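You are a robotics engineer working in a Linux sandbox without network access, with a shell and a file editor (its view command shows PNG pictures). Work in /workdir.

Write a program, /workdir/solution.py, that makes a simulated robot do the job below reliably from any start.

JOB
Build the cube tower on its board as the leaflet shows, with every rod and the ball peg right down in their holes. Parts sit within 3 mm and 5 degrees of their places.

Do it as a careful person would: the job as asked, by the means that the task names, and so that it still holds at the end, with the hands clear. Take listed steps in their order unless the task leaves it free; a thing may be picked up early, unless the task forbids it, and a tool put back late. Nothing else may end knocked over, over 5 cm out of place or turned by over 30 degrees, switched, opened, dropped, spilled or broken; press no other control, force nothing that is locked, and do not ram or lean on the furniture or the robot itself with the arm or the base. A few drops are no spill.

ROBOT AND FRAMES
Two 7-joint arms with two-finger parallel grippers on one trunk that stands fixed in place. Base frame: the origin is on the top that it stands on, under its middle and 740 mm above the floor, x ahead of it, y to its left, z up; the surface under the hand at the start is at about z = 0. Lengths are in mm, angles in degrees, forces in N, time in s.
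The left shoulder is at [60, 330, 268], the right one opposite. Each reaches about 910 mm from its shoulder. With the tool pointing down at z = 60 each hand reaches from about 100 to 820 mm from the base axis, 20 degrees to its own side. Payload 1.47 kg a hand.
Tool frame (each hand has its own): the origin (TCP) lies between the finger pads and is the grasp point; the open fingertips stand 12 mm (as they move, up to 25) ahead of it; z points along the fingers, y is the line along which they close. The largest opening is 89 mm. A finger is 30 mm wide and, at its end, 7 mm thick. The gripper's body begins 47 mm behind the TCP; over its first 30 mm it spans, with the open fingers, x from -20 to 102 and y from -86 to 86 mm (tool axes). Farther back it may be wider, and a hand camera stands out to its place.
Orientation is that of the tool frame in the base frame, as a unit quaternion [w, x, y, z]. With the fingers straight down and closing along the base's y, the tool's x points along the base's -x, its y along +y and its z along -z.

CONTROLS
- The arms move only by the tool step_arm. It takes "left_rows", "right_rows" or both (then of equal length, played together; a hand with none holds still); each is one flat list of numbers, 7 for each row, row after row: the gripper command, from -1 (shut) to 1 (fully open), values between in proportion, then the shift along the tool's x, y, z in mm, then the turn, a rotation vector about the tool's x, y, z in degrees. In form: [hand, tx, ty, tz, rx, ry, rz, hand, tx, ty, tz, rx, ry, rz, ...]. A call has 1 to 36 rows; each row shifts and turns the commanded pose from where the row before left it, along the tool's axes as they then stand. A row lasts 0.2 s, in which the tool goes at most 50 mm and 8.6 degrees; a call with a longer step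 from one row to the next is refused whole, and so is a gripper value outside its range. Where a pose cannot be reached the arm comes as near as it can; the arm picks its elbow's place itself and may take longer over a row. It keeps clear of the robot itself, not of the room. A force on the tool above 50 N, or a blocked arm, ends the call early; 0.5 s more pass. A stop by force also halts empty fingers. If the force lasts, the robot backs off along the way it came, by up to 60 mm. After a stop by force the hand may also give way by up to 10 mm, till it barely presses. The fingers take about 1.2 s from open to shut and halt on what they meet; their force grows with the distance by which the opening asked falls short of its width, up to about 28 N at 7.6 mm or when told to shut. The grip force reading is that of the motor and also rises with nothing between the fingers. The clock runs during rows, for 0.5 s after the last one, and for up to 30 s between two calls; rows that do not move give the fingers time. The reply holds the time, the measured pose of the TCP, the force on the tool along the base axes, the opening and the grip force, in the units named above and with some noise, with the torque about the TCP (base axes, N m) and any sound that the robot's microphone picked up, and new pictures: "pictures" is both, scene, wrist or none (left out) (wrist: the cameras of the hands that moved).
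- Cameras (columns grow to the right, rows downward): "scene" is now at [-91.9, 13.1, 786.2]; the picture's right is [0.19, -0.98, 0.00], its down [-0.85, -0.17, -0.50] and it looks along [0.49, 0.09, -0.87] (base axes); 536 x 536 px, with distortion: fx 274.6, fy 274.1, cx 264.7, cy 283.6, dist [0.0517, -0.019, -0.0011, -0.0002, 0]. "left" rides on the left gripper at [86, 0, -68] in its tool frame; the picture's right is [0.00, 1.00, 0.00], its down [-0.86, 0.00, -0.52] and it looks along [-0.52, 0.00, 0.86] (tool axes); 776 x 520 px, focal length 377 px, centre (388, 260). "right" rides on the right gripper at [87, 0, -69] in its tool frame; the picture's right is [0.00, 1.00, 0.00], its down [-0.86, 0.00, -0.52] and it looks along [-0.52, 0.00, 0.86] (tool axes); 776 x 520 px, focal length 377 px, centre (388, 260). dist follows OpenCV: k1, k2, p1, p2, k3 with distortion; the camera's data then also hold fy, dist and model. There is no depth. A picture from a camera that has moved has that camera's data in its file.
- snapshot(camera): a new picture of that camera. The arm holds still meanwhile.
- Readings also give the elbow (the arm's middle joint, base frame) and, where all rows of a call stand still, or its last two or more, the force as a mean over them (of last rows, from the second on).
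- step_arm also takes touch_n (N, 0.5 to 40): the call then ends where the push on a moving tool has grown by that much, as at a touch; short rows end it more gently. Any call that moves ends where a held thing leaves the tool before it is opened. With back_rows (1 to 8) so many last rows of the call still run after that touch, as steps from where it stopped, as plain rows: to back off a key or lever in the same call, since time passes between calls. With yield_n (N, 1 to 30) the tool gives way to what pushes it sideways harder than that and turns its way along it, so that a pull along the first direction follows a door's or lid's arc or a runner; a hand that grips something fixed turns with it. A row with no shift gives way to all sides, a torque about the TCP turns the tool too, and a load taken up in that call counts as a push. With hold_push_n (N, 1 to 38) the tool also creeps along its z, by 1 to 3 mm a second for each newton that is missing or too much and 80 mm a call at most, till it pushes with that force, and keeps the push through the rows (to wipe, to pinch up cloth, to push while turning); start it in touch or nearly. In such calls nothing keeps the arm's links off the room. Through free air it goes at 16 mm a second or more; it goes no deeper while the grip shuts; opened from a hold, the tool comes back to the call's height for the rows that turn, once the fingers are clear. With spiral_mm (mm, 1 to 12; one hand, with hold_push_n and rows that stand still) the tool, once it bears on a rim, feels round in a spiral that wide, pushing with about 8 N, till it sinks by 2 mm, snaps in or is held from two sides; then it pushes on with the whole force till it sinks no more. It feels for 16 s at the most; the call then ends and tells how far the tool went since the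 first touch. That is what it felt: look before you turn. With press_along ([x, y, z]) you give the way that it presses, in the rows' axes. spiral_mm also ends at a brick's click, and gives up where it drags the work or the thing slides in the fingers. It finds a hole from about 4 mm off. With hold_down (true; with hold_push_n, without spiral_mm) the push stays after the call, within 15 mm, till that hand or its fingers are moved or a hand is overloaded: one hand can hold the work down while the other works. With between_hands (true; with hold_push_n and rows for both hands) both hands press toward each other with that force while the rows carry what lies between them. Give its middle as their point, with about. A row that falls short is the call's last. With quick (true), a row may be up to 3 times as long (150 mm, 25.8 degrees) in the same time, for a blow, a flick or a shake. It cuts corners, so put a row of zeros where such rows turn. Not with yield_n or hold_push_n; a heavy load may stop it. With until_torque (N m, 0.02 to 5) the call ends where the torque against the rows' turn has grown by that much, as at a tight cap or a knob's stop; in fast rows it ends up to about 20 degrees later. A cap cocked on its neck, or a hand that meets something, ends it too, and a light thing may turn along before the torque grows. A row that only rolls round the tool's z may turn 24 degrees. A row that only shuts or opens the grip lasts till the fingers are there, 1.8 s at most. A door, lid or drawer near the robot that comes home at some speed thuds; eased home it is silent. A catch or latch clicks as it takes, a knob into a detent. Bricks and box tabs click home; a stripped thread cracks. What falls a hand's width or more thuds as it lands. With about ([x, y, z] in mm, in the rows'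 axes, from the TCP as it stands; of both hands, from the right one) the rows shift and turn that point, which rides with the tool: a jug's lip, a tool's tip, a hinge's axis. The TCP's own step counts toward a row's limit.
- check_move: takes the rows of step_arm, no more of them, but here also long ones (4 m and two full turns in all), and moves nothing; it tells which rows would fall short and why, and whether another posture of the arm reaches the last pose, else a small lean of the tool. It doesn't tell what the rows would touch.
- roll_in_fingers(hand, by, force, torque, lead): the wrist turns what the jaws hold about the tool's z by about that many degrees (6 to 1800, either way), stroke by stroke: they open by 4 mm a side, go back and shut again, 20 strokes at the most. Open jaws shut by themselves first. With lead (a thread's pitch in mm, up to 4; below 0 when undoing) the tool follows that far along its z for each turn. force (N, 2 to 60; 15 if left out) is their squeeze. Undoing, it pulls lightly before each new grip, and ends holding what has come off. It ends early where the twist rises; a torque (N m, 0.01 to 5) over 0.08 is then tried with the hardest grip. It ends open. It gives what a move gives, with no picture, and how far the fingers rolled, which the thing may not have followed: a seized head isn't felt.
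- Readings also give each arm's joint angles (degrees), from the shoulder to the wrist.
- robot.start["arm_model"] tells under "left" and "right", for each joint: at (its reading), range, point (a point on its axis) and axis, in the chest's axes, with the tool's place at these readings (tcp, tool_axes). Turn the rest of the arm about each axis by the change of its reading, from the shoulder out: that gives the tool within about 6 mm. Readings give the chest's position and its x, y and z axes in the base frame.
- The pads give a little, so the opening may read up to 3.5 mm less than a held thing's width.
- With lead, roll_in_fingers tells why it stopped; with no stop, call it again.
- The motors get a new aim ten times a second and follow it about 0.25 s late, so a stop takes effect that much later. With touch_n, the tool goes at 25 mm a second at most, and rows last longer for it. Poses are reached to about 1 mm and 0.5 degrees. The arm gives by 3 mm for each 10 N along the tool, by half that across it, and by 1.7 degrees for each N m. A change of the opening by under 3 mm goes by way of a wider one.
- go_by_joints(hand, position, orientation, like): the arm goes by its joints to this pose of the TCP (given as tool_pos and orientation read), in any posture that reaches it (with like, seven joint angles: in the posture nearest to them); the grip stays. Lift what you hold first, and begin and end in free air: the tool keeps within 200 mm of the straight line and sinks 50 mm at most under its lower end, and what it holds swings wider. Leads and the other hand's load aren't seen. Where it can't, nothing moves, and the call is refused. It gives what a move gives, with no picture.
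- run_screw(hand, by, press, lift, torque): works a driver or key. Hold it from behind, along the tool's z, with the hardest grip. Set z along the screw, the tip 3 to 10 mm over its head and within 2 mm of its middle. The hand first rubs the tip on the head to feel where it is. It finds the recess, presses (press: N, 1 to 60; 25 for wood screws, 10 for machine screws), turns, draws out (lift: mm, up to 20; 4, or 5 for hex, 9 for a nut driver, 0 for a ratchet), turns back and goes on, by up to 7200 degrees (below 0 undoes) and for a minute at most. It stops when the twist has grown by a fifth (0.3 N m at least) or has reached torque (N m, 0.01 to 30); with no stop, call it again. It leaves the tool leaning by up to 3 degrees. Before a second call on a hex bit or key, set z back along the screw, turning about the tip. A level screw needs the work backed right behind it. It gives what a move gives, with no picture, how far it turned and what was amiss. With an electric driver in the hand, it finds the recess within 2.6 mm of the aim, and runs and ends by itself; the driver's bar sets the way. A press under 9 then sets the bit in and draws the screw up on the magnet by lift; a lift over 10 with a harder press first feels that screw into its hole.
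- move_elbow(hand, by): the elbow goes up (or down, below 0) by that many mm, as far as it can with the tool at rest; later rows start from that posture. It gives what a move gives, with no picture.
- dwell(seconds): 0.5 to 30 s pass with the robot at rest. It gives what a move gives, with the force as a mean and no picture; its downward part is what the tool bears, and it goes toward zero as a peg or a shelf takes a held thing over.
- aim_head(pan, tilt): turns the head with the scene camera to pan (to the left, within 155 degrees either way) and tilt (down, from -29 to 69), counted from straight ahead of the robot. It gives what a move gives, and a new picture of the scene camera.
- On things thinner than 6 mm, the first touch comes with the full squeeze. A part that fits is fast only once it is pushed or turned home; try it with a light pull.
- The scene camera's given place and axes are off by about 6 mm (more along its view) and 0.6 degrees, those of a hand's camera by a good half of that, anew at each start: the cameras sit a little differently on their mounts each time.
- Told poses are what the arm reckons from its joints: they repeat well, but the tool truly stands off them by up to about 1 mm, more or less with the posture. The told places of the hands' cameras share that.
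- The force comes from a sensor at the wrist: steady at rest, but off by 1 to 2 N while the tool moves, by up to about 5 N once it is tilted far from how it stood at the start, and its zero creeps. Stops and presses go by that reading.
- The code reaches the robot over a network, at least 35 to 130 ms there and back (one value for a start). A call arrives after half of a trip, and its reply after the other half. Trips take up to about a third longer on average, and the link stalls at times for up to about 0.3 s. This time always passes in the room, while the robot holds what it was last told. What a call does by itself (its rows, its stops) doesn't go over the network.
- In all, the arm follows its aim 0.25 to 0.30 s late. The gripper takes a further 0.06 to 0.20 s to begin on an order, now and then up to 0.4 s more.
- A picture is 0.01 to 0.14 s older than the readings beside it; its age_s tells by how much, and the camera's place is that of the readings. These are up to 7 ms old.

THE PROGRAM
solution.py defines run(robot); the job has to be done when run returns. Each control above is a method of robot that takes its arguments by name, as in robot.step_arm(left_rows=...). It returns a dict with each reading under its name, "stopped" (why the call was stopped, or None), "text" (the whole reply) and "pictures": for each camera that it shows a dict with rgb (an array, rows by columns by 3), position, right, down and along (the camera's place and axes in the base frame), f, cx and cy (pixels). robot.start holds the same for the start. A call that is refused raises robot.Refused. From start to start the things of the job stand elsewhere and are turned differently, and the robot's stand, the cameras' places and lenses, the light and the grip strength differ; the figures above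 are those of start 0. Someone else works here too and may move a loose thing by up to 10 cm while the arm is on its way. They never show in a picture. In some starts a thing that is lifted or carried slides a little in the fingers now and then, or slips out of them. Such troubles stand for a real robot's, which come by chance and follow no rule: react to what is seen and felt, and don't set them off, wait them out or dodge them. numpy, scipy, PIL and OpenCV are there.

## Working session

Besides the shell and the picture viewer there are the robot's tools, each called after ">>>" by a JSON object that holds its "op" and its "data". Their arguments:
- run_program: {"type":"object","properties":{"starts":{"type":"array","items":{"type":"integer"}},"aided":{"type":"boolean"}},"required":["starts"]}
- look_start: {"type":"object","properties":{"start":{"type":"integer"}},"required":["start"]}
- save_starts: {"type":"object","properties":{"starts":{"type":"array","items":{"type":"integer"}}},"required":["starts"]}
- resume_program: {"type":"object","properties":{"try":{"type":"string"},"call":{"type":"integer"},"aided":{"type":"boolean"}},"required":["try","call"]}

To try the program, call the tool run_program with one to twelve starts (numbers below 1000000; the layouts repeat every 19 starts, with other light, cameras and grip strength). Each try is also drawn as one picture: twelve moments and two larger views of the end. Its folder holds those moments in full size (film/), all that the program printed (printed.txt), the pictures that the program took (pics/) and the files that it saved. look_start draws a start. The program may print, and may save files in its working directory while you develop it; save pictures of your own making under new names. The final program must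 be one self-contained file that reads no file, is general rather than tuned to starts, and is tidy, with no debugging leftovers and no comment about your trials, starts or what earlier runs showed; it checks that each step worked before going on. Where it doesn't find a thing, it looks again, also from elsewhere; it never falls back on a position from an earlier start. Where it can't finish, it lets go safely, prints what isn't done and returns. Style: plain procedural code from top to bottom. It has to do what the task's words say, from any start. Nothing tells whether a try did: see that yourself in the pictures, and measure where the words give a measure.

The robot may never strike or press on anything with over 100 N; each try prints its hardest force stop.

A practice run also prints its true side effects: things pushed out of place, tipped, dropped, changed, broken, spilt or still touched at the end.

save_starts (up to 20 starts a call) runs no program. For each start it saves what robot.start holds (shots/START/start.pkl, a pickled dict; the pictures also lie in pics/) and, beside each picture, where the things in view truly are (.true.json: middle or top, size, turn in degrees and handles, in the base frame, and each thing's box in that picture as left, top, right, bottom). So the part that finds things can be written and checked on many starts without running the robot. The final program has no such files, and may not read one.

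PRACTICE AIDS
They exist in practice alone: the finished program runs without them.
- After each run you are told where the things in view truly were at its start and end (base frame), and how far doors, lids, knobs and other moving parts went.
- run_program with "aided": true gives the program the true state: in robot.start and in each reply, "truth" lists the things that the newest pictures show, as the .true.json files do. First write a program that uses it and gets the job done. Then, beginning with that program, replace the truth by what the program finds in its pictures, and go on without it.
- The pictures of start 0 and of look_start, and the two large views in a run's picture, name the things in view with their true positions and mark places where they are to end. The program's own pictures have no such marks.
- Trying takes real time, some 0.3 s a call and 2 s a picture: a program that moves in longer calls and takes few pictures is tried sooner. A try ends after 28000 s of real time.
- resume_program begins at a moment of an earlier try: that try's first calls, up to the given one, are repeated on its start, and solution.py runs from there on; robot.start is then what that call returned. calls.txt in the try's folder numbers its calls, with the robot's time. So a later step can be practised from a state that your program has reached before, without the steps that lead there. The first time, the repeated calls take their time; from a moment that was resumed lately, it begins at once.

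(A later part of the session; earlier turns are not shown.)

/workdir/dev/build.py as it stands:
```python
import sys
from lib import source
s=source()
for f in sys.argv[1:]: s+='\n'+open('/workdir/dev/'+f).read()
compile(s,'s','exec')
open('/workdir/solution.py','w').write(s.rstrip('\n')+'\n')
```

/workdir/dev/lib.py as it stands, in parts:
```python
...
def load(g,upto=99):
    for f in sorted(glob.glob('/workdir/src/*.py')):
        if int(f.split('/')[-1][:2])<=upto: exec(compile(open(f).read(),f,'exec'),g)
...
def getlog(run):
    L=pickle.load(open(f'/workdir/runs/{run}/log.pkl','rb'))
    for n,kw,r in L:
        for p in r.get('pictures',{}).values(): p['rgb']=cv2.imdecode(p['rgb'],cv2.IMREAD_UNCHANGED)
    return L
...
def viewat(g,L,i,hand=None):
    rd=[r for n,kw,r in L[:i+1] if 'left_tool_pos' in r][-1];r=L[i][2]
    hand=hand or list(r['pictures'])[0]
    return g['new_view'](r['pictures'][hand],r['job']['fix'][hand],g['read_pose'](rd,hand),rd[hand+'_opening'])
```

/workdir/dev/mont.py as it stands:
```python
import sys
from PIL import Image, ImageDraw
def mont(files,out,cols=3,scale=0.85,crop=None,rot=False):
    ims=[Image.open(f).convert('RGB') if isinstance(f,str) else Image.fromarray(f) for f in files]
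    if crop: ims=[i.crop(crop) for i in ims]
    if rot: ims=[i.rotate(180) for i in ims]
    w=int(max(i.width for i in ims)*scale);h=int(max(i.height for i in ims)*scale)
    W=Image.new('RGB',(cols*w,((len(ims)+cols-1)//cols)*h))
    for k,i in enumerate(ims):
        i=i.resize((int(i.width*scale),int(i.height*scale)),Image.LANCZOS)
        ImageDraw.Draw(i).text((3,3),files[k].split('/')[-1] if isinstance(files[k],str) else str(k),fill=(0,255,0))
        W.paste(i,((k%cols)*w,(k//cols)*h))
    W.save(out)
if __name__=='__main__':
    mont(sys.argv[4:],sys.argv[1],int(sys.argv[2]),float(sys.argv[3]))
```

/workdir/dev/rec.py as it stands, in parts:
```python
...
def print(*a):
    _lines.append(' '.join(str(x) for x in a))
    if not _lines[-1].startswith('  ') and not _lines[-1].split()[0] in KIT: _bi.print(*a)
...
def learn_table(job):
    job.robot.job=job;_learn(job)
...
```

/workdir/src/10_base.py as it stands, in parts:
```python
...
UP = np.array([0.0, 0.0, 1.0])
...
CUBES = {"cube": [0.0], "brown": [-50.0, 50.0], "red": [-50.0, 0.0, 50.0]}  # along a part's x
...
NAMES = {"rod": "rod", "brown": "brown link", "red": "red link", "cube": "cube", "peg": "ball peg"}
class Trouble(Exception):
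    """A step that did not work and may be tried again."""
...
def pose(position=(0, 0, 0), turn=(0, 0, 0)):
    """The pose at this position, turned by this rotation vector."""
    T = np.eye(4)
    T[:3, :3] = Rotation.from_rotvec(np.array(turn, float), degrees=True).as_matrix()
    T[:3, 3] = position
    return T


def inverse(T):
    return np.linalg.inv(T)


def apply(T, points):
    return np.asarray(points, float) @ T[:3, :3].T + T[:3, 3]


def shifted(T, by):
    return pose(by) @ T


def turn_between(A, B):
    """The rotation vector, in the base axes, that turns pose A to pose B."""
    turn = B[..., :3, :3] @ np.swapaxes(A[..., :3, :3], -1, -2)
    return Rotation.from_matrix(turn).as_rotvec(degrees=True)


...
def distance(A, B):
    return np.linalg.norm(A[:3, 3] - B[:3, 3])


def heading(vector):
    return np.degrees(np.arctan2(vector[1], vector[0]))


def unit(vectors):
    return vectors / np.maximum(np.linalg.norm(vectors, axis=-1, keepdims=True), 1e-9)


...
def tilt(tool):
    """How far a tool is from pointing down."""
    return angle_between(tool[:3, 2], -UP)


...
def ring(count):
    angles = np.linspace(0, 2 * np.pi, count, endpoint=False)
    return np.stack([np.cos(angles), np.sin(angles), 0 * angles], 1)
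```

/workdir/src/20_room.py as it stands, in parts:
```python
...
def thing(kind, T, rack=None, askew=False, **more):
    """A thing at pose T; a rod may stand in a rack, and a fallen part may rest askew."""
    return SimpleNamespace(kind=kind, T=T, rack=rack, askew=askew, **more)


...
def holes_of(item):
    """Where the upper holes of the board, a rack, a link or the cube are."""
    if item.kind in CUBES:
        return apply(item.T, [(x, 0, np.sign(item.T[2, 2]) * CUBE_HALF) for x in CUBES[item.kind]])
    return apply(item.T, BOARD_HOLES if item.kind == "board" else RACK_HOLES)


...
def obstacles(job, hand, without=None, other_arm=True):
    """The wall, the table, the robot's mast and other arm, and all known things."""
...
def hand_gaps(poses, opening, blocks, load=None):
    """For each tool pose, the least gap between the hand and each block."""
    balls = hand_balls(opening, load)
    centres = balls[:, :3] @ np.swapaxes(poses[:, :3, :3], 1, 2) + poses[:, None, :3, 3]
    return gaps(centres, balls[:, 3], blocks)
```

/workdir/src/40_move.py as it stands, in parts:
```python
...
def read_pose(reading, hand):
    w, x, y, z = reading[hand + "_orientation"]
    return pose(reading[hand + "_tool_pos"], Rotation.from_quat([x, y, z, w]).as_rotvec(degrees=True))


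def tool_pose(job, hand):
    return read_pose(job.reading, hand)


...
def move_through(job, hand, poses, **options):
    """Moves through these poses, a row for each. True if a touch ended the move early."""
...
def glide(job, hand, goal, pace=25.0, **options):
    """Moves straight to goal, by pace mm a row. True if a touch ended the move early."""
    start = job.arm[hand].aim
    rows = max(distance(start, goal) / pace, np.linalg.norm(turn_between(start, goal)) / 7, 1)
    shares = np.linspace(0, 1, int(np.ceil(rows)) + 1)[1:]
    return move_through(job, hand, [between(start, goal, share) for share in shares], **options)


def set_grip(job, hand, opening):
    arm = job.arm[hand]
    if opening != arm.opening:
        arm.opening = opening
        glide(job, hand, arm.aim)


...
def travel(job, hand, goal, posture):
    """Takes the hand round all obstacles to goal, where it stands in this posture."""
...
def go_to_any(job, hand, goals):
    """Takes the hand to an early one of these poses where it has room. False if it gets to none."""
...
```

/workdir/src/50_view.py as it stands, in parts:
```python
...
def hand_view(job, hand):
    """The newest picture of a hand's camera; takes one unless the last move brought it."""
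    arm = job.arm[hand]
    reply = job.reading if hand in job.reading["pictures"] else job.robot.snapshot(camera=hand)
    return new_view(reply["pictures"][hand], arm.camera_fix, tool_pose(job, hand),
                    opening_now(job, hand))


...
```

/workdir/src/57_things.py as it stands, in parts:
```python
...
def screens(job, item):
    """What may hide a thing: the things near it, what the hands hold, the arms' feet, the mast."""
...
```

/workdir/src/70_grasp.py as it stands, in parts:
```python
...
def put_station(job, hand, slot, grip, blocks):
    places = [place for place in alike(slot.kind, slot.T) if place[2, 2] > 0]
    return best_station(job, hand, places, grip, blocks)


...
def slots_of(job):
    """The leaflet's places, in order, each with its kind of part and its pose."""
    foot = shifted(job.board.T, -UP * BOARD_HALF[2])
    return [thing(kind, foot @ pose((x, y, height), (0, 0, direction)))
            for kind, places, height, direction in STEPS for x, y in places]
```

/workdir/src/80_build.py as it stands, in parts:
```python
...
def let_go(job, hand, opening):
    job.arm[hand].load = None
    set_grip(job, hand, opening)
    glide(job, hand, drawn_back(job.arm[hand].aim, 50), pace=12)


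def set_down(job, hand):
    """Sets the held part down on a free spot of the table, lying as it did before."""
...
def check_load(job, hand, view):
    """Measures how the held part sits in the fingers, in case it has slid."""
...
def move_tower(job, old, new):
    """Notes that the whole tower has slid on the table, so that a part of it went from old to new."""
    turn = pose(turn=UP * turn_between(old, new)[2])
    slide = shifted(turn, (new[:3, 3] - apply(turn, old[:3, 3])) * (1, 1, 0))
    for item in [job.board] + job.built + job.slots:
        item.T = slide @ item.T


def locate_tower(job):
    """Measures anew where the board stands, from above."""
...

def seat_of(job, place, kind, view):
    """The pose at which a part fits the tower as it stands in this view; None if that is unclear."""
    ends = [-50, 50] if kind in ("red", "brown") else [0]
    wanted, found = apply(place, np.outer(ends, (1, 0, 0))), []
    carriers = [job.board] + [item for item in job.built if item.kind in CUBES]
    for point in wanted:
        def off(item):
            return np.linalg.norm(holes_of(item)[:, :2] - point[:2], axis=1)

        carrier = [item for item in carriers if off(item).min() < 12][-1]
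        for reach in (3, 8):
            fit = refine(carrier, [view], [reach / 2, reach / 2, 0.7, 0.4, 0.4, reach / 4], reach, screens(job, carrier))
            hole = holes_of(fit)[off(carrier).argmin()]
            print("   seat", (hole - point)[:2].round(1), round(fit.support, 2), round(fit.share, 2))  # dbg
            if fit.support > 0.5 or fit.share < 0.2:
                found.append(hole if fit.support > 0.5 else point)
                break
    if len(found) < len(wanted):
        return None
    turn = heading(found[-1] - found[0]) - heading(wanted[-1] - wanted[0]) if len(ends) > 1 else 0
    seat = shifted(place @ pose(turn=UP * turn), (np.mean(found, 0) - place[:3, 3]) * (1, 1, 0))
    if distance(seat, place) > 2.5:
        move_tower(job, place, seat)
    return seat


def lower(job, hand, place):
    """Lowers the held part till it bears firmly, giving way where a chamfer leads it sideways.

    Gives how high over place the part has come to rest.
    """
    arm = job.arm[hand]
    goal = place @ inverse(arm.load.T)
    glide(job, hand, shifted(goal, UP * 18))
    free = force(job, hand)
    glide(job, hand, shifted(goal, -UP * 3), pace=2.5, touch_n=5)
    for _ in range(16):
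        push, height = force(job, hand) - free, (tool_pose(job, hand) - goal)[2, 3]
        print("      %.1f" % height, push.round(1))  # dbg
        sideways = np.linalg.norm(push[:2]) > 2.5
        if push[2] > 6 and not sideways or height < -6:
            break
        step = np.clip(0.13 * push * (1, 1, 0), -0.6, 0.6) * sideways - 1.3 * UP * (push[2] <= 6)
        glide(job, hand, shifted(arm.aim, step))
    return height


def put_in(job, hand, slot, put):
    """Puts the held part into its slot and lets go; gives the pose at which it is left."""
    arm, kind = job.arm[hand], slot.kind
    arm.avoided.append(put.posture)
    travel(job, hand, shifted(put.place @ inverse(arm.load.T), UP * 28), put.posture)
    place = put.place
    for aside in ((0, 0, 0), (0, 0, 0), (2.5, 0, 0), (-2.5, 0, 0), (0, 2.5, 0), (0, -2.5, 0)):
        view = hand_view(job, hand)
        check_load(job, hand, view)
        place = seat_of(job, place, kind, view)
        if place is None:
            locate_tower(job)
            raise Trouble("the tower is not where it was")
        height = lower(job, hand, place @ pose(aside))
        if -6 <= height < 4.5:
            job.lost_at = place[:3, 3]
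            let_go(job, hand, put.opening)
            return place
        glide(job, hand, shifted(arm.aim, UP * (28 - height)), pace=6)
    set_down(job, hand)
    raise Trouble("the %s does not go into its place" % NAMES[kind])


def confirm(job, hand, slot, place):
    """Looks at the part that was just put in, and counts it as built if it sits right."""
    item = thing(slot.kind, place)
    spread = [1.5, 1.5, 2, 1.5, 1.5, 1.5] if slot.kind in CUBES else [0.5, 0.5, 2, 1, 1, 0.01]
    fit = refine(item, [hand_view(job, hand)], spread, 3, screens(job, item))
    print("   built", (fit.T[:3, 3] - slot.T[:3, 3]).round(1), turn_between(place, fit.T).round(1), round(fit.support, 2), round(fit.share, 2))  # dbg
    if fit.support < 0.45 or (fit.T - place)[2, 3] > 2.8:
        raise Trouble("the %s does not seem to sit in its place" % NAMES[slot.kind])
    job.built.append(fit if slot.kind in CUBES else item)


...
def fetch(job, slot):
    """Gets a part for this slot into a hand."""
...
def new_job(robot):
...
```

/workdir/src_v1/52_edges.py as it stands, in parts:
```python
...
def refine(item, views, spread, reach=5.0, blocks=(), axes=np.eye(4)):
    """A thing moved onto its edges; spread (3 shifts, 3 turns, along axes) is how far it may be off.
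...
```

>>> {"op": "run_program", "data": {"starts": [35,36], "aided": true}}

```text
start 35: the program crashed; ended at 351 s after 242 calls; force stops 0; side effects: tw rod8 is still touched; picture: runs/010_start35/film.png
truly, at the start (base frame, mm): silver rod middle [228.0, 116.0, 32.0], turned -115.0 degrees; silver rod middle [210.0, 76.0, 32.0], turned -115.0 degrees; silver rod middle [192.0, 36.0, 32.0], turned -115.0 degrees; silver rod middle [268.0, 98.0, 32.0], turned -115.0 degrees; brown two-cube link middle [382.0, 98.0, 14.0], turned -172.0 degrees; brown two-cube link middle [589.0, 165.0, 14.0], turned -129.0 degrees; silver rod middle [250.0, 58.0, 32.0], turned -115.0 degrees; silver rod middle [232.0, 18.0, 32.0], turned -115.0 degrees; silver rod middle [186.0, -295.0, 32.0], turned -69.0 degrees; silver rod middle [202.0, -336.0, 32.0], turned -69.0 degrees; red three-cube link middle [521.0, -235.0, 14.0], turned -104.0 degrees; red three-cube link middle [468.0, -474.0, 14.0], turned 68.0 degrees; silver rod middle [218.0, -377.0, 32.0], turned -69.0 degrees; silver rod middle [227.0, -279.0, 32.0], turned -69.0 degrees; red three-cube link middle [468.0, -81.0, 14.0], turned -106.0 degrees; silver rod middle [243.0, -320.0, 32.0], turned -69.0 degrees
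truly, at the end (base frame, mm): silver rod middle [228.0, 116.0, 32.0], turned -115.0 degrees; silver rod middle [210.0, 76.0, 32.0], turned -115.0 degrees; silver rod middle [192.0, 36.0, 32.0], turned -115.0 degrees; silver rod middle [268.0, 98.0, 32.0], turned -115.0 degrees; brown two-cube link middle [382.0, 98.0, 14.0], turned -172.0 degrees; brown two-cube link middle [589.0, 165.0, 14.0], turned -129.0 degrees; silver rod middle [250.0, 58.0, 32.0], turned -115.0 degrees; silver rod middle [377.0, -62.0, 61.0], turned -123.0 degrees; silver rod middle [186.0, -295.0, 32.0], turned -69.0 degrees; silver rod middle [202.0, -336.0, 32.0], turned -69.0 degrees; red three-cube link middle [521.0, -235.0, 14.0], turned -104.0 degrees; red three-cube link middle [468.0, -474.0, 14.0], turned 68.0 degrees; silver rod middle [218.0, -377.0, 32.0], turned -69.0 degrees; silver rod middle [227.0, -279.0, 32.0], turned -69.0 degrees; red three-cube link middle [468.0, -81.0, 14.0], turned -106.0 degrees; silver rod middle [243.0, -320.0, 32.0], turned -69.0 degrees
lean 24 0.8 {'old': ['1', '-0', '0', '-0'], 'A': ['10/10/10/10', '8/0', '9/0', '9/9/0'], 'B': ['9/1', '0', '0', '8/-0']} [-2.5  3.3]
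lean 24 1.5 {'old': ['-0', '-0', '0', '9'], 'A': ['0', '8/0', '0', '9/9/0'], 'B': ['0', '-0', '9/0', '0']} [-6.9 10.1]
real 418 s, cpu 15 s, calls 243
Traceback (most recent call last):
  File "solution.py", line 1959, in run
    try: _run(rec)
         ~~~~^^^^^
  File "solution.py", line 1913, in run
    aim=shifted(place,size*np.array([np.cos(np.radians(ang)),np.sin(np.radians(ang)),0]))
  File "solution.py", line 73, in shifted
    return pose(by) @ T
           ~~~~~~~~~^~~
ValueError: matmul: Input operand 1 does not have enough dimensions (has 0, gufunc core with signature (n?,k),(k,m?)->(n?,m?) requires 1)

start 36: the program crashed; ended at 256 s after 173 calls; force stops 0; side effects: tw rod14 is still touched; picture: runs/010_start36/film.png
truly, at the start (base frame, mm): silver rod middle [284.0, 221.0, 32.0], turned -113.0 degrees; silver rod middle [267.0, 181.0, 32.0], turned -113.0 degrees; silver rod middle [250.0, 140.0, 32.0], turned -113.0 degrees; silver rod middle [325.0, 204.0, 32.0], turned -113.0 degrees; brown two-cube link middle [398.0, 102.0, 14.0], turned 78.0 degrees; brown two-cube link middle [551.0, 247.0, 14.0], turned -34.0 degrees; silver rod middle [308.0, 164.0, 32.0], turned -113.0 degrees; silver rod middle [144.0, -239.0, 32.0], turned -65.0 degrees; silver rod middle [163.0, -279.0, 32.0], turned -65.0 degrees; red three-cube link middle [379.0, -277.0, 14.0], turned 105.0 degrees; red three-cube link middle [524.0, -409.0, 14.0], turned -4.0 degrees; silver rod middle [181.0, -319.0, 32.0], turned -65.0 degrees; silver rod middle [184.0, -221.0, 32.0], turned -65.0 degrees; red three-cube link middle [446.0, -253.0, 14.0], turned -95.0 degrees; silver rod middle [203.0, -261.0, 32.0], turned -65.0 degrees;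 brown cube middle [410.0, 281.0, 14.0], turned -58.0 degrees
truly, at the end (base frame, mm): silver rod middle [284.0, 221.0, 32.0], turned -113.0 degrees; silver rod middle [267.0, 181.0, 32.0], turned -113.0 degrees; silver rod middle [250.0, 140.0, 32.0], turned -113.0 degrees; silver rod middle [325.0, 204.0, 32.0], turned -113.0 degrees; brown two-cube link middle [398.0, 102.0, 14.0], turned 78.0 degrees; brown two-cube link middle [551.0, 247.0, 14.0], turned -34.0 degrees; silver rod middle [308.0, 164.0, 32.0], turned -113.0 degrees; silver rod middle [291.0, 123.0, 32.0], turned -113.0 degrees; silver rod middle [144.0, -239.0, 32.0], turned -65.0 degrees; silver rod middle [163.0, -279.0, 32.0], turned -65.0 degrees; red three-cube link middle [379.0, -277.0, 14.0], turned 105.0 degrees; red three-cube link middle [524.0, -409.0, 14.0], turned -4.0 degrees; silver rod middle [181.0, -319.0, 32.0], turned -65.0 degrees; silver rod middle [383.0, -34.0, 62.0], turned -59.0 degrees; red three-cube link middle [446.0, -253.0, 14.0], turned -95.0 degrees; silver rod middle [203.0, -261.0, 32.0], turned -65.0 degrees
lean 24 0.8 {'old': ['1', '0', '9', '1'], 'A': ['9/1', '9/1', '9/0', '9/1'], 'B': ['1', '1', '0', '9/1']} [-2.2 -2.7]
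real 310 s, cpu 15 s, calls 174
Traceback (most recent call last):
  File "solution.py", line 1959, in run
    try: _run(rec)
         ~~~~^^^^^
  File "solution.py", line 1913, in run
    aim=shifted(place,size*np.array([np.cos(np.radians(ang)),np.sin(np.radians(ang)),0]))
  File "solution.py", line 73, in shifted
    return pose(by) @ T
           ~~~~~~~~~^~~
ValueError: matmul: Input operand 1 does not have enough dimensions (has 0, gufunc core with signature (n?,k),(k,m?)->(n?,m?) requires 1)
```

```bash
cd /workdir/dev; cat > t_servo.py <<'E'
from lib import *
load(globals());G=globals()
np.set_printoptions(suppress=True,linewidth=200,precision=2)
E={};X=[]
for run_ in ('008_start31','008_start32','008_start35','008_start36','008_start37'):
  L=getlog(run_)
  for i,(n,kw,r) in enumerate(L[:-1]):
    if n=='step_arm' and not r['stopped']:
        h='left' if 'left_rows' in kw else 'right'
        tag='take' if 'touch_n' in kw and 'take' in r['where'] else 'pre' if 'lower' in r['where'] and 'lower' not in L[i-1][2]['where'] else None
        if tag:
            aim=L[i+1][2]['job']['aim'][h];T=read_pose(r,h)
            E.setdefault(tag,[]).append(np.r_[(T-aim)[:3,3],turn_between(aim,T)])
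    if n=='snapshot' and 'put_in' in r['where'] and r['job']['load'][kw['camera']][0]=='rod' and 'lower' not in L[i-2][2]['where']:
        v=viewat(G,L,i);h=kw['camera'];held=v.tool@r['job']['load'][h][1]
        ts=[t for t in r['truth'] if t['name']=='silver rod' and np.linalg.norm(t['centre']-held[:3,3])<10]
        if ts:
            ax=unit(v.tool[:3,0]*(1,1,0));axes=pose(turn=UP*heading(ax))
            e=(ts[0]['centre']-held[:3,3])@axes[:3,:3]
            f=refine(thing('rod',held),[v],[2,.3,3,.3,.3,.01],3,axes=axes);g=refine(thing('rod',held),[v],[2,.3,3,.3,2,.01],3,axes=axes)
            X.append(np.r_[e,(f.T-held)[:3,3]@axes[:3,:3],f.support,(g.T-held)[:3,3]@axes[:3,:3],turn_between(held,g.T)@axes[:3,1]])
for k in E: print(k,len(E[k]),np.mean(E[k],0),np.std(E[k],0),np.abs(E[k]).max(0))
X=np.array(X);print(len(X),X.mean(0),X.std(0));print('resid',(X[:,:3]-X[:,3:6]).std(0),np.corrcoef(X[:,0],X[:,3])[0,1],np.corrcoef(X[:,1],X[:,4])[0,1],np.corrcoef(X[:,2],X[:,5])[0,1]);print(X[np.argsort(-abs(X[:,0]))[:8]])
E
python3 t_servo.py
```

```text
take 90 [ 0.06  0.05  0.14  0.01  0.03 -0.  ] [0.25 0.26 0.31 0.12 0.13 0.14] [0.58 0.98 1.03 0.32 0.35 0.3 ]
pre 96 [-0.07  0.04 -0.02 -0.02  0.    0.01] [0.33 0.36 0.29 0.12 0.13 0.14] [1.   1.14 0.69 0.33 0.32 0.33]
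55 [ 0.34 -0.15  1.09  0.5  -0.01  0.99  0.76 -2.19 -0.   -1.42 -2.87] [0.69 0.37 0.65 0.77 0.52 0.81 0.09 1.87 0.53 2.2  1.61]
resid [0.84 0.73 0.78] 0.3368576998411689 -0.32559710978336764 0.43872360082283357
[[ 1.58 -0.47  2.79  0.8  -1.12  1.89  0.71 -2.03 -1.1  -0.51 -3.19]
 [ 1.55 -0.12  1.16  1.87  0.08  1.78  0.77 -1.71  0.27 -0.91 -3.38]
 [ 1.55 -0.06  2.36  0.72 -1.23  1.65  0.79 -2.7  -1.2  -1.52 -3.66]
 [ 1.34 -0.16  2.09  0.78  0.55  2.08  0.68 -3.74  0.73 -2.26 -4.51]
 [ 1.34  0.08  2.01  2.28  0.09  2.55  0.93  0.84  0.09  1.85 -2.2 ]
 [ 1.33 -0.3   0.01  1.04 -0.85 -0.76  0.67 -1.93 -0.79 -3.29 -3.24]
 [-1.29 -0.39  0.21  1.62 -0.41  2.16  0.71  1.18 -0.36  1.82 -0.47]
 [-1.27 -0.54  0.86 -0.84  0.38  1.06  0.68 -4.06  0.3  -1.85 -3.58]]
```

```bash
cd /workdir/src; python3 - <<'E'
s=open('80_build.py').read()
a=s.index('def seat_of(');b=s.index('def lower(')
s=s[:a]+'''def seat_of(job, place, kind, view):
    """The pose at which a part fits the tower as it stands in this view; None if that is unclear."""
    ends = [-50, 50] if kind in ("red", "brown") else [0]
    wanted, found = apply(place, np.outer(ends, (1, 0, 0))), []
    carriers = [job.board] + [item for item in job.built if item.kind in CUBES]
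    for point in wanted:
        def off(item):
            return np.linalg.norm(holes_of(item)[:, :2] - point[:2], axis=1)

        carrier = [item for item in carriers if off(item).min() < 12][-1]
        for reach in (3, 8):
            fit = refine(carrier, [view], [reach / 2, reach / 2, 0.7, 0.4, 0.4, reach / 4], reach, screens(job, carrier))
            hole = holes_of(fit)[off(carrier).argmin()]
            print("   seat", (hole - point)[:2].round(1), round(fit.support, 2), round(fit.share, 2))  # dbg
            if fit.support > 0.5 or fit.share < 0.2:
                found.append(hole if fit.support > 0.5 else point)
                break
    if len(found) < len(wanted):
        return None
    turn = heading(found[-1] - found[0]) - heading(wanted[-1] - wanted[0]) if len(ends) > 1 else 0
    seat = shifted(place @ pose(turn=UP * turn), (np.mean(found, 0) - place[:3, 3]) * (1, 1, 0))
    if fit.support > 0.5 and (carrier is job.board or distance(seat, place) > 2.5):
        move_tower(job, carrier.T, fit.T)
    return seat


'''+s[b:]
s=s.replace('''    place = put.place
    for aside''','''    turned = inverse(slot.T) @ put.place
    for aside''').replace("place = seat_of(job, place, kind, view)","place = seat_of(job, slot.T @ turned, kind, view)")
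open('80_build.py','w').write(s)
E
cd ../dev; cat > exp5.py <<'E'

def lower2(job, hand, place, radius, twist, press):
    arm = job.arm[hand]
    goal = place @ inverse(arm.load.T)
    glide(job, hand, shifted(goal, UP * 18))
    hs=[]
    for k in range(4):
        glide(job, hand, shifted(goal, -UP * 3), pace=2.5, touch_n=5)
        height = (tool_pose(job, hand) - goal)[2, 3];hs.append(round(float(height),1))
        if height < 3 or k==3:
            break
        pressed = shifted(arm.aim, -UP * press)
        if radius: move_through(job, hand, [shifted(pressed, radius * out) for out in np.vstack([ring(8), ring(8)[:1]])] + [pressed])
        else:
            P=pressed@arm.load.T
            move_through(job, hand, [P@pose(turn=UP*twist*a)@inverse(arm.load.T) for a in (0,.5,1,.5,0,-.5,-1,-.5,0)])
    return hs

def run(robot):
    job = new_job(robot)
    learn_table(job)
    job.slots = slots_of(job)
    rng=np.random.default_rng(1)
    global LEANS
    for slot,lean in zip(job.slots[:3],(24,0)):
        LEANS=(lean,)
        fetch(job,slot);hand=job.busy;arm=job.arm[hand];load=arm.load
        put=put_station(job, hand, slot, SimpleNamespace(T=inverse(load.T), width=load.width), obstacles(job, hand))
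        travel(job, hand, shifted(put.place @ inverse(arm.load.T), UP * 28), put.posture)
        turned=inverse(slot.T)@put.place
        place = seat_of(job, slot.T@turned, 'rod', hand_view(job, hand))
        for size in (1.0,1.9):
            res={'old':[],'B':[],'T12':[],'T5':[]}
            for ang in rng.uniform(0,90)+np.array([0,180,90,270]):
                for m in res:
                    aim=shifted(place,size*np.array([np.cos(np.radians(ang)),np.sin(np.radians(ang)),0]))
                    if m=='old': hs=[round(float(lower(job,hand,aim)),1)]
                    else: hs=lower2(job,hand,aim,*{'B':(1.7,0,1.2),'T12':(0,12,2.5),'T5':(0,5,2.5)}[m])
                    glide(job, hand, shifted(place@inverse(arm.load.T), UP * 28), pace=6)
                    view = hand_view(job, hand);check_load(job, hand, view);old=place;place = seat_of(job, slot.T@turned, 'rod', view)
                    res[m].append('/'.join('%.0f'%h for h in hs)+'(%.1f)'%distance(old,place))
            print('lean',lean,size,' | '.join(m+' '+' '.join(res[m]) for m in res))
        confirm(job, hand, slot, put_in(job, hand, slot, put))
E
python3 build.py exp5.py rec.py
```

```text
(no output)
```

>>> {"op": "run_program", "data": {"starts": [35,36], "aided": true}}

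```text
start 35: the program ran to its end; ended at 793 s after 578 calls; force stops 0; side effects: none; picture: runs/011_start35/film.png
truly, at the start (base frame, mm): silver rod middle [228.0, 116.0, 32.0], turned -115.0 degrees; silver rod middle [210.0, 76.0, 32.0], turned -115.0 degrees; silver rod middle [192.0, 36.0, 32.0], turned -115.0 degrees; silver rod middle [268.0, 98.0, 32.0], turned -115.0 degrees; brown two-cube link middle [382.0, 98.0, 14.0], turned -172.0 degrees; brown two-cube link middle [589.0, 165.0, 14.0], turned -129.0 degrees; silver rod middle [250.0, 58.0, 32.0], turned -115.0 degrees; silver rod middle [232.0, 18.0, 32.0], turned -115.0 degrees; silver rod middle [186.0, -295.0, 32.0], turned -69.0 degrees; silver rod middle [202.0, -336.0, 32.0], turned -69.0 degrees; red three-cube link middle [521.0, -235.0, 14.0], turned -104.0 degrees; red three-cube link middle [468.0, -474.0, 14.0], turned 68.0 degrees; silver rod middle [218.0, -377.0, 32.0], turned -69.0 degrees; silver rod middle [227.0, -279.0, 32.0], turned -69.0 degrees; red three-cube link middle [468.0, -81.0, 14.0], turned -106.0 degrees; silver rod middle [243.0, -320.0, 32.0], turned -69.0 degrees
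truly, at the end (base frame, mm): silver rod middle [228.0, 116.0, 32.0], turned -115.0 degrees; silver rod middle [210.0, 76.0, 32.0], turned -115.0 degrees; silver rod middle [375.0, -179.0, 33.0], turned -103.0 degrees; silver rod middle [268.0, 98.0, 32.0], turned -115.0 degrees; brown two-cube link middle [382.0, 98.0, 14.0], turned -172.0 degrees; brown two-cube link middle [589.0, 165.0, 14.0], turned -129.0 degrees; silver rod middle [250.0, 58.0, 32.0], turned -115.0 degrees; silver rod middle [378.0, -79.0, 33.0], turned -124.0 degrees; silver rod middle [186.0, -295.0, 32.0], turned -69.0 degrees; silver rod middle [202.0, -336.0, 32.0], turned -69.0 degrees; red three-cube link middle [521.0, -235.0, 14.0], turned -104.0 degrees; red three-cube link middle [468.0, -474.0, 14.0], turned 68.0 degrees; silver rod middle [218.0, -377.0, 32.0], turned -69.0 degrees; silver rod middle [227.0, -279.0, 32.0], turned -69.0 degrees; red three-cube link middle [468.0, -81.0, 14.0], turned -106.0 degrees; silver rod middle [243.0, -320.0, 32.0], turned -69.0 degrees
lean 24 1.0 old -0(0.4) 9(0.1) 9(1.7) 9(0.2) | B 9/0(0.8) 10/10/9/8(1.1) 9/8/0(1.5) 10/0(1.7) | T12 9/-0(0.8) 10/9/0(2.4) -0(0.6) 10/9/-0(1.2) | T5 10/9/0(0.4) 11/10/9/10(0.3) -0(0.1) 9/-0(0.5)
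lean 24 1.9 old -0(2.4) 11(0.1) -0(0.4) 9(0.2) | B 8/-0(2.1) 11/10/10/9(1.9) 10/10/10/9(0.3) 10/9/8/8(1.1) | T12 -0(0.7) 11/11/11/11(0.3) 10/9/0(1.6) 9/9/8/-0(1.7) | T5 -0(0.1) 11/11/11/11(0.1) 9/9/-0(0.9) 9/9/1(0.6)
lean 0 1.0 old -0(0.2) -0(1.6) -0(0.8) -0(0.2) | B 1(0.3) 9/8/8/-0(1.3) 9/-0(1.1) 10/9/-0(1.7) | T12 0(0.3) -1(1.5) 0(0.2) 10/9/8/0(0.5) | T5 0(0.2) 0(0.6) -0(0.0) 8/0(0.2)
lean 0 1.9 old -0(1.7) 11(0.9) -1(1.5) 10(0.3) | B -0(1.9) 10/9/0(2.1) -1(2.4) 10/9/8/8(0.8) | T12 -0(1.3) 10/9/9/-0(1.4) -0(0.7) 10/10/10/10(0.2) | T5 -0(0.3) 9/8/-1(1.1) -1(0.2) 10/10/10/10(0.1)
real 1100 s, cpu 21 s, calls 579

start 36: the program crashed; ended at 425 s after 302 calls; force stops 0; side effects: tw rod14 is still touched; picture: runs/011_start36/film.png
truly, at the start (base frame, mm): silver rod middle [284.0, 221.0, 32.0], turned -113.0 degrees; silver rod middle [267.0, 181.0, 32.0], turned -113.0 degrees; silver rod middle [250.0, 140.0, 32.0], turned -113.0 degrees; silver rod middle [325.0, 204.0, 32.0], turned -113.0 degrees; brown two-cube link middle [398.0, 102.0, 14.0], turned 78.0 degrees; brown two-cube link middle [551.0, 247.0, 14.0], turned -34.0 degrees; silver rod middle [308.0, 164.0, 32.0], turned -113.0 degrees; silver rod middle [144.0, -239.0, 32.0], turned -65.0 degrees; silver rod middle [163.0, -279.0, 32.0], turned -65.0 degrees; red three-cube link middle [379.0, -277.0, 14.0], turned 105.0 degrees; red three-cube link middle [524.0, -409.0, 14.0], turned -4.0 degrees; silver rod middle [181.0, -319.0, 32.0], turned -65.0 degrees; silver rod middle [184.0, -221.0, 32.0], turned -65.0 degrees; red three-cube link middle [446.0, -253.0, 14.0], turned -95.0 degrees; silver rod middle [203.0, -261.0, 32.0], turned -65.0 degrees; brown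 cube middle [410.0, 281.0, 14.0], turned -58.0 degrees
truly, at the end (base frame, mm): silver rod middle [284.0, 221.0, 32.0], turned -113.0 degrees; silver rod middle [267.0, 181.0, 32.0], turned -113.0 degrees; silver rod middle [250.0, 140.0, 32.0], turned -113.0 degrees; silver rod middle [325.0, 204.0, 32.0], turned -113.0 degrees; brown two-cube link middle [398.0, 102.0, 14.0], turned 78.0 degrees; brown two-cube link middle [551.0, 247.0, 14.0], turned -34.0 degrees; silver rod middle [308.0, 164.0, 32.0], turned -113.0 degrees; silver rod middle [291.0, 123.0, 32.0], turned -113.0 degrees; silver rod middle [144.0, -239.0, 32.0], turned -65.0 degrees; silver rod middle [163.0, -279.0, 32.0], turned -65.0 degrees; red three-cube link middle [379.0, -277.0, 14.0], turned 105.0 degrees; red three-cube link middle [524.0, -409.0, 14.0], turned -4.0 degrees; silver rod middle [181.0, -319.0, 32.0], turned -65.0 degrees; silver rod middle [387.0, -29.0, 60.0], turned -57.0 degrees; red three-cube link middle [446.0, -253.0, 14.0], turned -95.0 degrees; silver rod middle [203.0, -261.0, 32.0], turned -65.0 degrees
lean 24 1.0 old 1(0.7) 1(0.1) 1(0.2) 1(1.4) | B 1(0.3) 1(0.2) 9/1(1.2) 10/1(1.1) | T12 9/0(0.4) 0(0.2) 10/1(1.5) 10/1(1.5) | T5 9/1(0.2) 0(0.1) 10/1(1.3) 9/0(1.2)
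lean 24 1.9 old 9(0.1) 12(0.2) 9(2.7) 9(0.1) | B 10/10/1(0.7) 11/10/9/0(2.2) 10/10/8/1(2.8) 10/10/10/10(0.3) | T12 9/1(0.3) 10/0(4.0) 10/0(2.9) 10/10/9/0(3.7) | T5 9/0(0.3) 12/12/11/11(0.3) 10/9/0(2.2) 11/11/10/10(0.3)
real 577 s, cpu 15 s, calls 303
Traceback (most recent call last):
  File "solution.py", line 1962, in run
    try: _run(rec)
         ~~~~^^^^^
  File "solution.py", line 1924, in run
    confirm(job, hand, slot, put_in(job, hand, slot, put))
                             ~~~~~~^^^^^^^^^^^^^^^^^^^^^^
  File "solution.py", line 1750, in put_in
    place = seat_of(job, slot.T @ turned, kind, view)
  File "solution.py", line 1703, in seat_of
    carrier = [item for item in carriers if off(item).min() < 12][-1]
              ~~~~~~~~~~~~~~~~~~~~~~~~~~~~~~~~~~~~~~~~~~~~~~~~~~~^^^^
IndexError: list index out of range
```

```bash
cd /workdir/src; python3 - <<'E'
s=open('80_build.py').read()
a=s.index('def seat_of(');b=s.index('def confirm(')
s=s[:a]+'''def seat_of(job, place, kind, view):
    """The pose at which a part fits the tower as it stands in this view; None if that is unclear."""
    ends = [-50, 50] if kind in ("red", "brown") else [0]
    wanted, found = apply(place, np.outer(ends, (1, 0, 0))), []
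    holes = [(item, index, hole) for item in [job.board] + job.built if item.kind not in ("rod", "peg")
             for index, hole in enumerate(holes_of(item))]
    for point in wanted:
        carrier, index, _ = min(holes, key=lambda hole: np.linalg.norm(hole[2] - point))
        for reach in (3, 8):
            spread = [reach / 2, reach / 2, 0.7, 0.4, 0.4, reach / 4]
            fit = refine(carrier, [view], spread, reach, screens(job, carrier))
            print("   seat", (holes_of(fit)[index] - point)[:2].round(1), round(fit.support, 2), round(fit.share, 2))  # dbg
            if fit.support > 0.5 or fit.share < 0.2:
                break
        else:
            return None
        fit = fit if fit.support > 0.5 else carrier
        found.append(holes_of(fit)[index])
    turn = heading(found[-1] - found[0]) - heading(wanted[-1] - wanted[0]) if len(ends) > 1 else 0
    seat = shifted(place @ pose(turn=UP * turn), (np.mean(found, 0) - place[:3, 3]) * (1, 1, 0))
    if carrier is job.board or distance(seat, place) > 2.5:
        move_tower(job, carrier.T, fit.T)
    return seat


def twist_in(job, hand):
    """Presses on the held part and twists it to and fro, so that it slides off a hole's chamfer."""
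    arm = job.arm[hand]
    pressed = shifted(arm.aim, -UP * 2.5) @ arm.load.T
    widest = 0 if arm.load.kind in CUBES else 10 if tilt(arm.aim) < 40 else 5
    for twist in (widest, widest / 2, 0):
        poses = [pressed @ pose(turn=UP * twist * share) @ inverse(arm.load.T)
                 for share in (0, 0.5, 1, 0.5, 0, -0.5, -1, -0.5, 0)]
        room = hand_gaps(np.array(poses), arm.load.width, obstacles(job, hand))
        if (room >= np.minimum(room[0] - 0.5, 0)).all():
            move_through(job, hand, poses)
            return


def lower(job, hand, place):
    """Lowers the held part as far as it goes; gives how high over place it has come to rest."""
    goal = place @ inverse(job.arm[hand].load.T)
    glide(job, hand, shifted(goal, UP * 18))
    height = np.inf
    for attempt in range(5):
        if attempt:
            twist_in(job, hand)
        glide(job, hand, shifted(goal, -UP * 7), pace=2.5, touch_n=5)
        before, height = height, (tool_pose(job, hand) - goal)[2, 3]
        print("      %.1f" % height)  # dbg
        if height < 1.5 or height > before - 0.2:
            break
    return height


def put_in(job, hand, slot, put):
    """Puts the held part into its slot and lets go; gives the pose at which it is left."""
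    arm, kind = job.arm[hand], slot.kind
    turned = inverse(slot.T) @ put.place
    arm.avoided.append(put.posture)
    travel(job, hand, shifted(put.place @ inverse(arm.load.T), UP * 28), put.posture)
    for aside in np.vstack([0 * UP, 2.2 * ring(4)[[0, 2, 1, 3]], 0 * UP, 4 * ring(2)]):
        view = hand_view(job, hand)
        check_load(job, hand, view)
        place = seat_of(job, slot.T @ turned, kind, view)
        if place is None:
            locate_tower(job)
            raise Trouble("the tower is not where it was")
        height = lower(job, hand, place @ pose(aside))
        if -6 <= height < 3:
            job.lost_at = place[:3, 3]
            let_go(job, hand, put.opening)
            return place
        glide(job, hand, shifted(arm.aim, UP * (28 - height)), pace=6)
    set_down(job, hand)
    raise Trouble("the %s does not go into its place" % NAMES[kind])


'''+s[b:]
open('80_build.py','w').write(s)
E
cd ../dev; cat > exp6.py <<'E'

# forced drops: parts are laid/dropped on purpose so that the recovery is exercised
_take=take
def take(job, plan):
    _take(job, plan)
    n=len(job.built);done=job.__dict__.setdefault('dropped',set())
    if 'rng' not in job.__dict__: job.rng=np.random.default_rng(int(abs(job.robot.start['left_joint angles'][0])*10+abs(job.board.T[0,3])*100))
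    rng=job.rng
    if n in done or n not in DROPS: return
    done.add(n);hand=plan.hand;arm=job.arm[hand]
    src=arm.aim.copy();share=rng.choice(SHARES);z=rng.uniform(src[2,3],200)
    p=src[:3,3]+(job.board.T[:3,3]-src[:3,3])*share;p[2]=z
    goal=shifted(src,p-src[:3,3]);kind=arm.load.kind
    turn=(0,-TILT,0) if kind in('rod','peg','cube') else (rng.choice([-1,1])*TILT*1.6,0,0)
    go_to_any(job,hand,[shifted(goal,UP*k)@pose(turn=np.array(turn)*s) for s in (1,-1,0) for k in (0,30,60,100)])
    job.lost_at=arm.aim[:3,3].copy();arm.load=None
    set_grip(job,hand,89.0)
    raise Trouble('dropped %s %d at %s call %d'%(kind,n,job.lost_at.round(),len(job.robot.log)))
DROPS=(0,3,4,7,10,13,16,17);SHARES=[0.2,0.35,0.5];TILT=35
E
python3 build.py exp6.py rec.py
```

```text
(no output)
```

>>> {"op": "run_program", "data": {"starts": [39,43], "aided": true}}

```text
start 39: the program ran to its end; ended at 1364 s after 750 calls; force stops 0; side effects: none; picture: runs/012_start39/film.png
truly, at the start (base frame, mm): silver rod middle [237.0, 297.0, 32.0], turned -97.0 degrees; silver rod middle [231.0, 253.0, 32.0], turned -97.0 degrees; silver rod middle [226.0, 210.0, 32.0], turned -97.0 degrees; silver rod middle [280.0, 291.0, 32.0], turned -97.0 degrees; brown two-cube link middle [365.0, 332.0, 14.0], turned 105.0 degrees; brown two-cube link middle [498.0, 168.0, 14.0], turned 66.0 degrees; silver rod middle [275.0, 248.0, 32.0], turned -97.0 degrees; silver rod middle [269.0, 204.0, 32.0], turned -97.0 degrees; silver rod middle [171.0, -122.0, 32.0], turned -87.0 degrees; silver rod middle [173.0, -166.0, 32.0], turned -87.0 degrees; red three-cube link middle [501.0, -35.0, 14.0], turned -52.0 degrees; red three-cube link middle [557.0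, -264.0, 14.0], turned -132.0 degrees; silver rod middle [175.0, -210.0, 32.0], turned -87.0 degrees; silver rod middle [215.0, -120.0, 32.0], turned -87.0 degrees; red three-cube link middle [152.0, 30.0, 14.0], turned -103.0 degrees; silver rod middle [217.0, -164.0, 32.0], turned -87.0 degrees
truly, at the end (base frame, mm): silver rod middle [335.0, -29.0, 141.0], turned -109.0 degrees; silver rod middle [565.0, 83.0, 5.0], turned 179.0 degrees; silver rod middle [335.0, 70.0, 141.0], turned -120.0 degrees; brown two-cube link middle [385.0, 20.0, 60.0], turned 90.0 degrees; brown two-cube link middle [285.0, 20.0, 60.0], turned -90.0 degrees; silver rod middle [285.0, 70.0, 33.0], turned -100.0 degrees; silver rod middle [285.0, -30.0, 33.0], turned -120.0 degrees; red three-cube link middle [415.0, 220.0, 14.0], turned -17.0 degrees; red three-cube link middle [335.0, -30.0, 114.0], turned 0.0 degrees; silver rod middle [385.0, 70.0, 33.0], turned -50.0 degrees; red three-cube link middle [335.0, 70.0, 114.0], turned 0.0 degrees; brown cube middle [521.0, 332.0, 14.0], turned -41.0 degrees; yellow ball peg middle [220.0, -208.0, 29.0], turned -87.0 degrees; rod rack middle [253.0, 251.0, 10.0], turned -97.0 degrees; rod rack middle [196.0, -165.0, 10.0], turned -87.0 degrees
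Trying again: dropped rod 0 at [275. -50. 194.] call 48
Trying again: dropped rod 3 at [260. -99. 195.] call 117
Trying again: dropped brown 4 at [466. 138. 110.] call 149
Trying again: the brown link has to be gripped another way
Trying again: the brown link is no longer where it was
Trying again: the brown link has to be gripped another way
Trying again: dropped rod 7 at [281. 115. 131.] call 270
Trying again: dropped red 10 at [443. -16. 159.] call 377
Trying again: dropped rod 13 at [256. 241. 277.] call 450
Trying again: the red link has to be gripped another way
Trying again: the red link has to be gripped another way
Trying again: the red link has to be gripped another way
Trying again: the red link has to be gripped another way
Trying again: the red link has to be gripped another way
Trying again: the red link has to be gripped another way
Trying again: the red link has to be gripped another way
Trying again: the red link has to be gripped another way
Trying again: the red link has to be gripped another way
Trying again: the red link has to be gripped another way
Trying again: the red link has to be gripped another way
Trying again: the red link has to be gripped another way
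Not done; still to put in: red link, rod, cube, ball peg
real 1846 s, cpu 194 s, calls 751

start 43: the program ran to its end; ended at 1832 s after 922 calls; force stops 0; side effects: none; picture: runs/012_start43/film.png
truly, at the start (base frame, mm): silver rod middle [409.0, 146.0, 32.0], turned -107.0 degrees; silver rod middle [395.0, 104.0, 32.0], turned -107.0 degrees; silver rod middle [382.0, 62.0, 32.0], turned -107.0 degrees; silver rod middle [451.0, 133.0, 32.0], turned -107.0 degrees; brown two-cube link middle [282.0, 140.0, 14.0], turned 106.0 degrees; brown two-cube link middle [586.0, 124.0, 14.0], turned -136.0 degrees; silver rod middle [437.0, 91.0, 32.0], turned -107.0 degrees; silver rod middle [424.0, 49.0, 32.0], turned -107.0 degrees; silver rod middle [246.0, -326.0, 32.0], turned -115.0 degrees; silver rod middle [227.0, -366.0, 32.0], turned -115.0 degrees; red three-cube link middle [448.0, -348.0, 14.0], turned -64.0 degrees; red three-cube link middle [388.0, -499.0, 14.0], turned -145.0 degrees; silver rod middle [209.0, -406.0, 32.0], turned -115.0 degrees; silver rod middle [286.0, -345.0, 32.0], turned -115.0 degrees; red three-cube link middle [487.0, -110.0, 14.0], turned -89.0 degrees; silver rod middle [267.0, -385.0, 32.0], turned -115.0 degrees
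truly, at the end (base frame, mm): silver rod middle [336.0, -80.0, 141.0], turned -140.0 degrees; brown two-cube link middle [285.0, -130.0, 60.0], turned 90.0 degrees; brown two-cube link middle [385.0, -130.0, 60.0], turned 90.0 degrees; silver rod middle [285.0, -180.0, 33.0], turned 12.0 degrees; silver rod middle [422.0, 15.0, 5.0], turned -95.0 degrees; red three-cube link middle [335.0, -80.0, 114.0], turned 0.0 degrees; red three-cube link middle [335.0, -180.0, 114.0], turned 180.0 degrees; silver rod middle [335.0, -180.0, 141.0], turned -94.0 degrees; red three-cube link middle [508.0, -109.0, 14.0], turned -90.0 degrees; brown cube middle [560.0, 259.0, 14.0], turned -26.0 degrees; yellow ball peg middle [248.0, -424.0, 29.0], turned -115.0 degrees; rod rack middle [416.0, 96.0, 10.0], turned -108.0 degrees; rod rack middle [247.0, -375.0, 10.0], turned -115.0 degrees
Trying again: dropped rod 0 at [392. -15. 129.] call 49
Trying again: the rod is no longer where it was
Trying again: dropped rod 3 at [386. -21. 184.] call 135
Trying another way: the brown link slipped out of the fingers
Trying another way: stopped (left hand): the held thing left the tool; the commanded pose is now the measured one
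Trying again: dropped brown 4 at [498.  35. 240.] call 178
Trying again: dropped rod 7 at [ 284. -249.  125.] call 241
Trying again: dropped red 10 at [ 434. -118.  167.] call 311
Trying again: dropped rod 13 at [ 274. -269.  119.] call 376
Trying again: no red link can be gripped
Trying again: no red link can be gripped
Trying another way: it found no way there; nothing moved
Trying another way: it found no way there; nothing moved
Trying another way: it found no way there; nothing moved
Trying again: no red link can be gripped
Trying again: no red link can be gripped
Trying again: no red link can be gripped
Trying again: no red link can be gripped
Trying again: no red link can be gripped
Trying again: no red link can be gripped
Trying another way: it found no way there; nothing moved
Trying another way: it found no way there; nothing moved
Trying another way: it found no way there; nothing moved
Trying again: no red link can be gripped
Trying again: no red link can be gripped
Trying again: no red link can be gripped
Trying again: no red link can be gripped
Not done; still to put in: red link, rod, cube, ball peg
real 2522 s, cpu 397 s, calls 923
```

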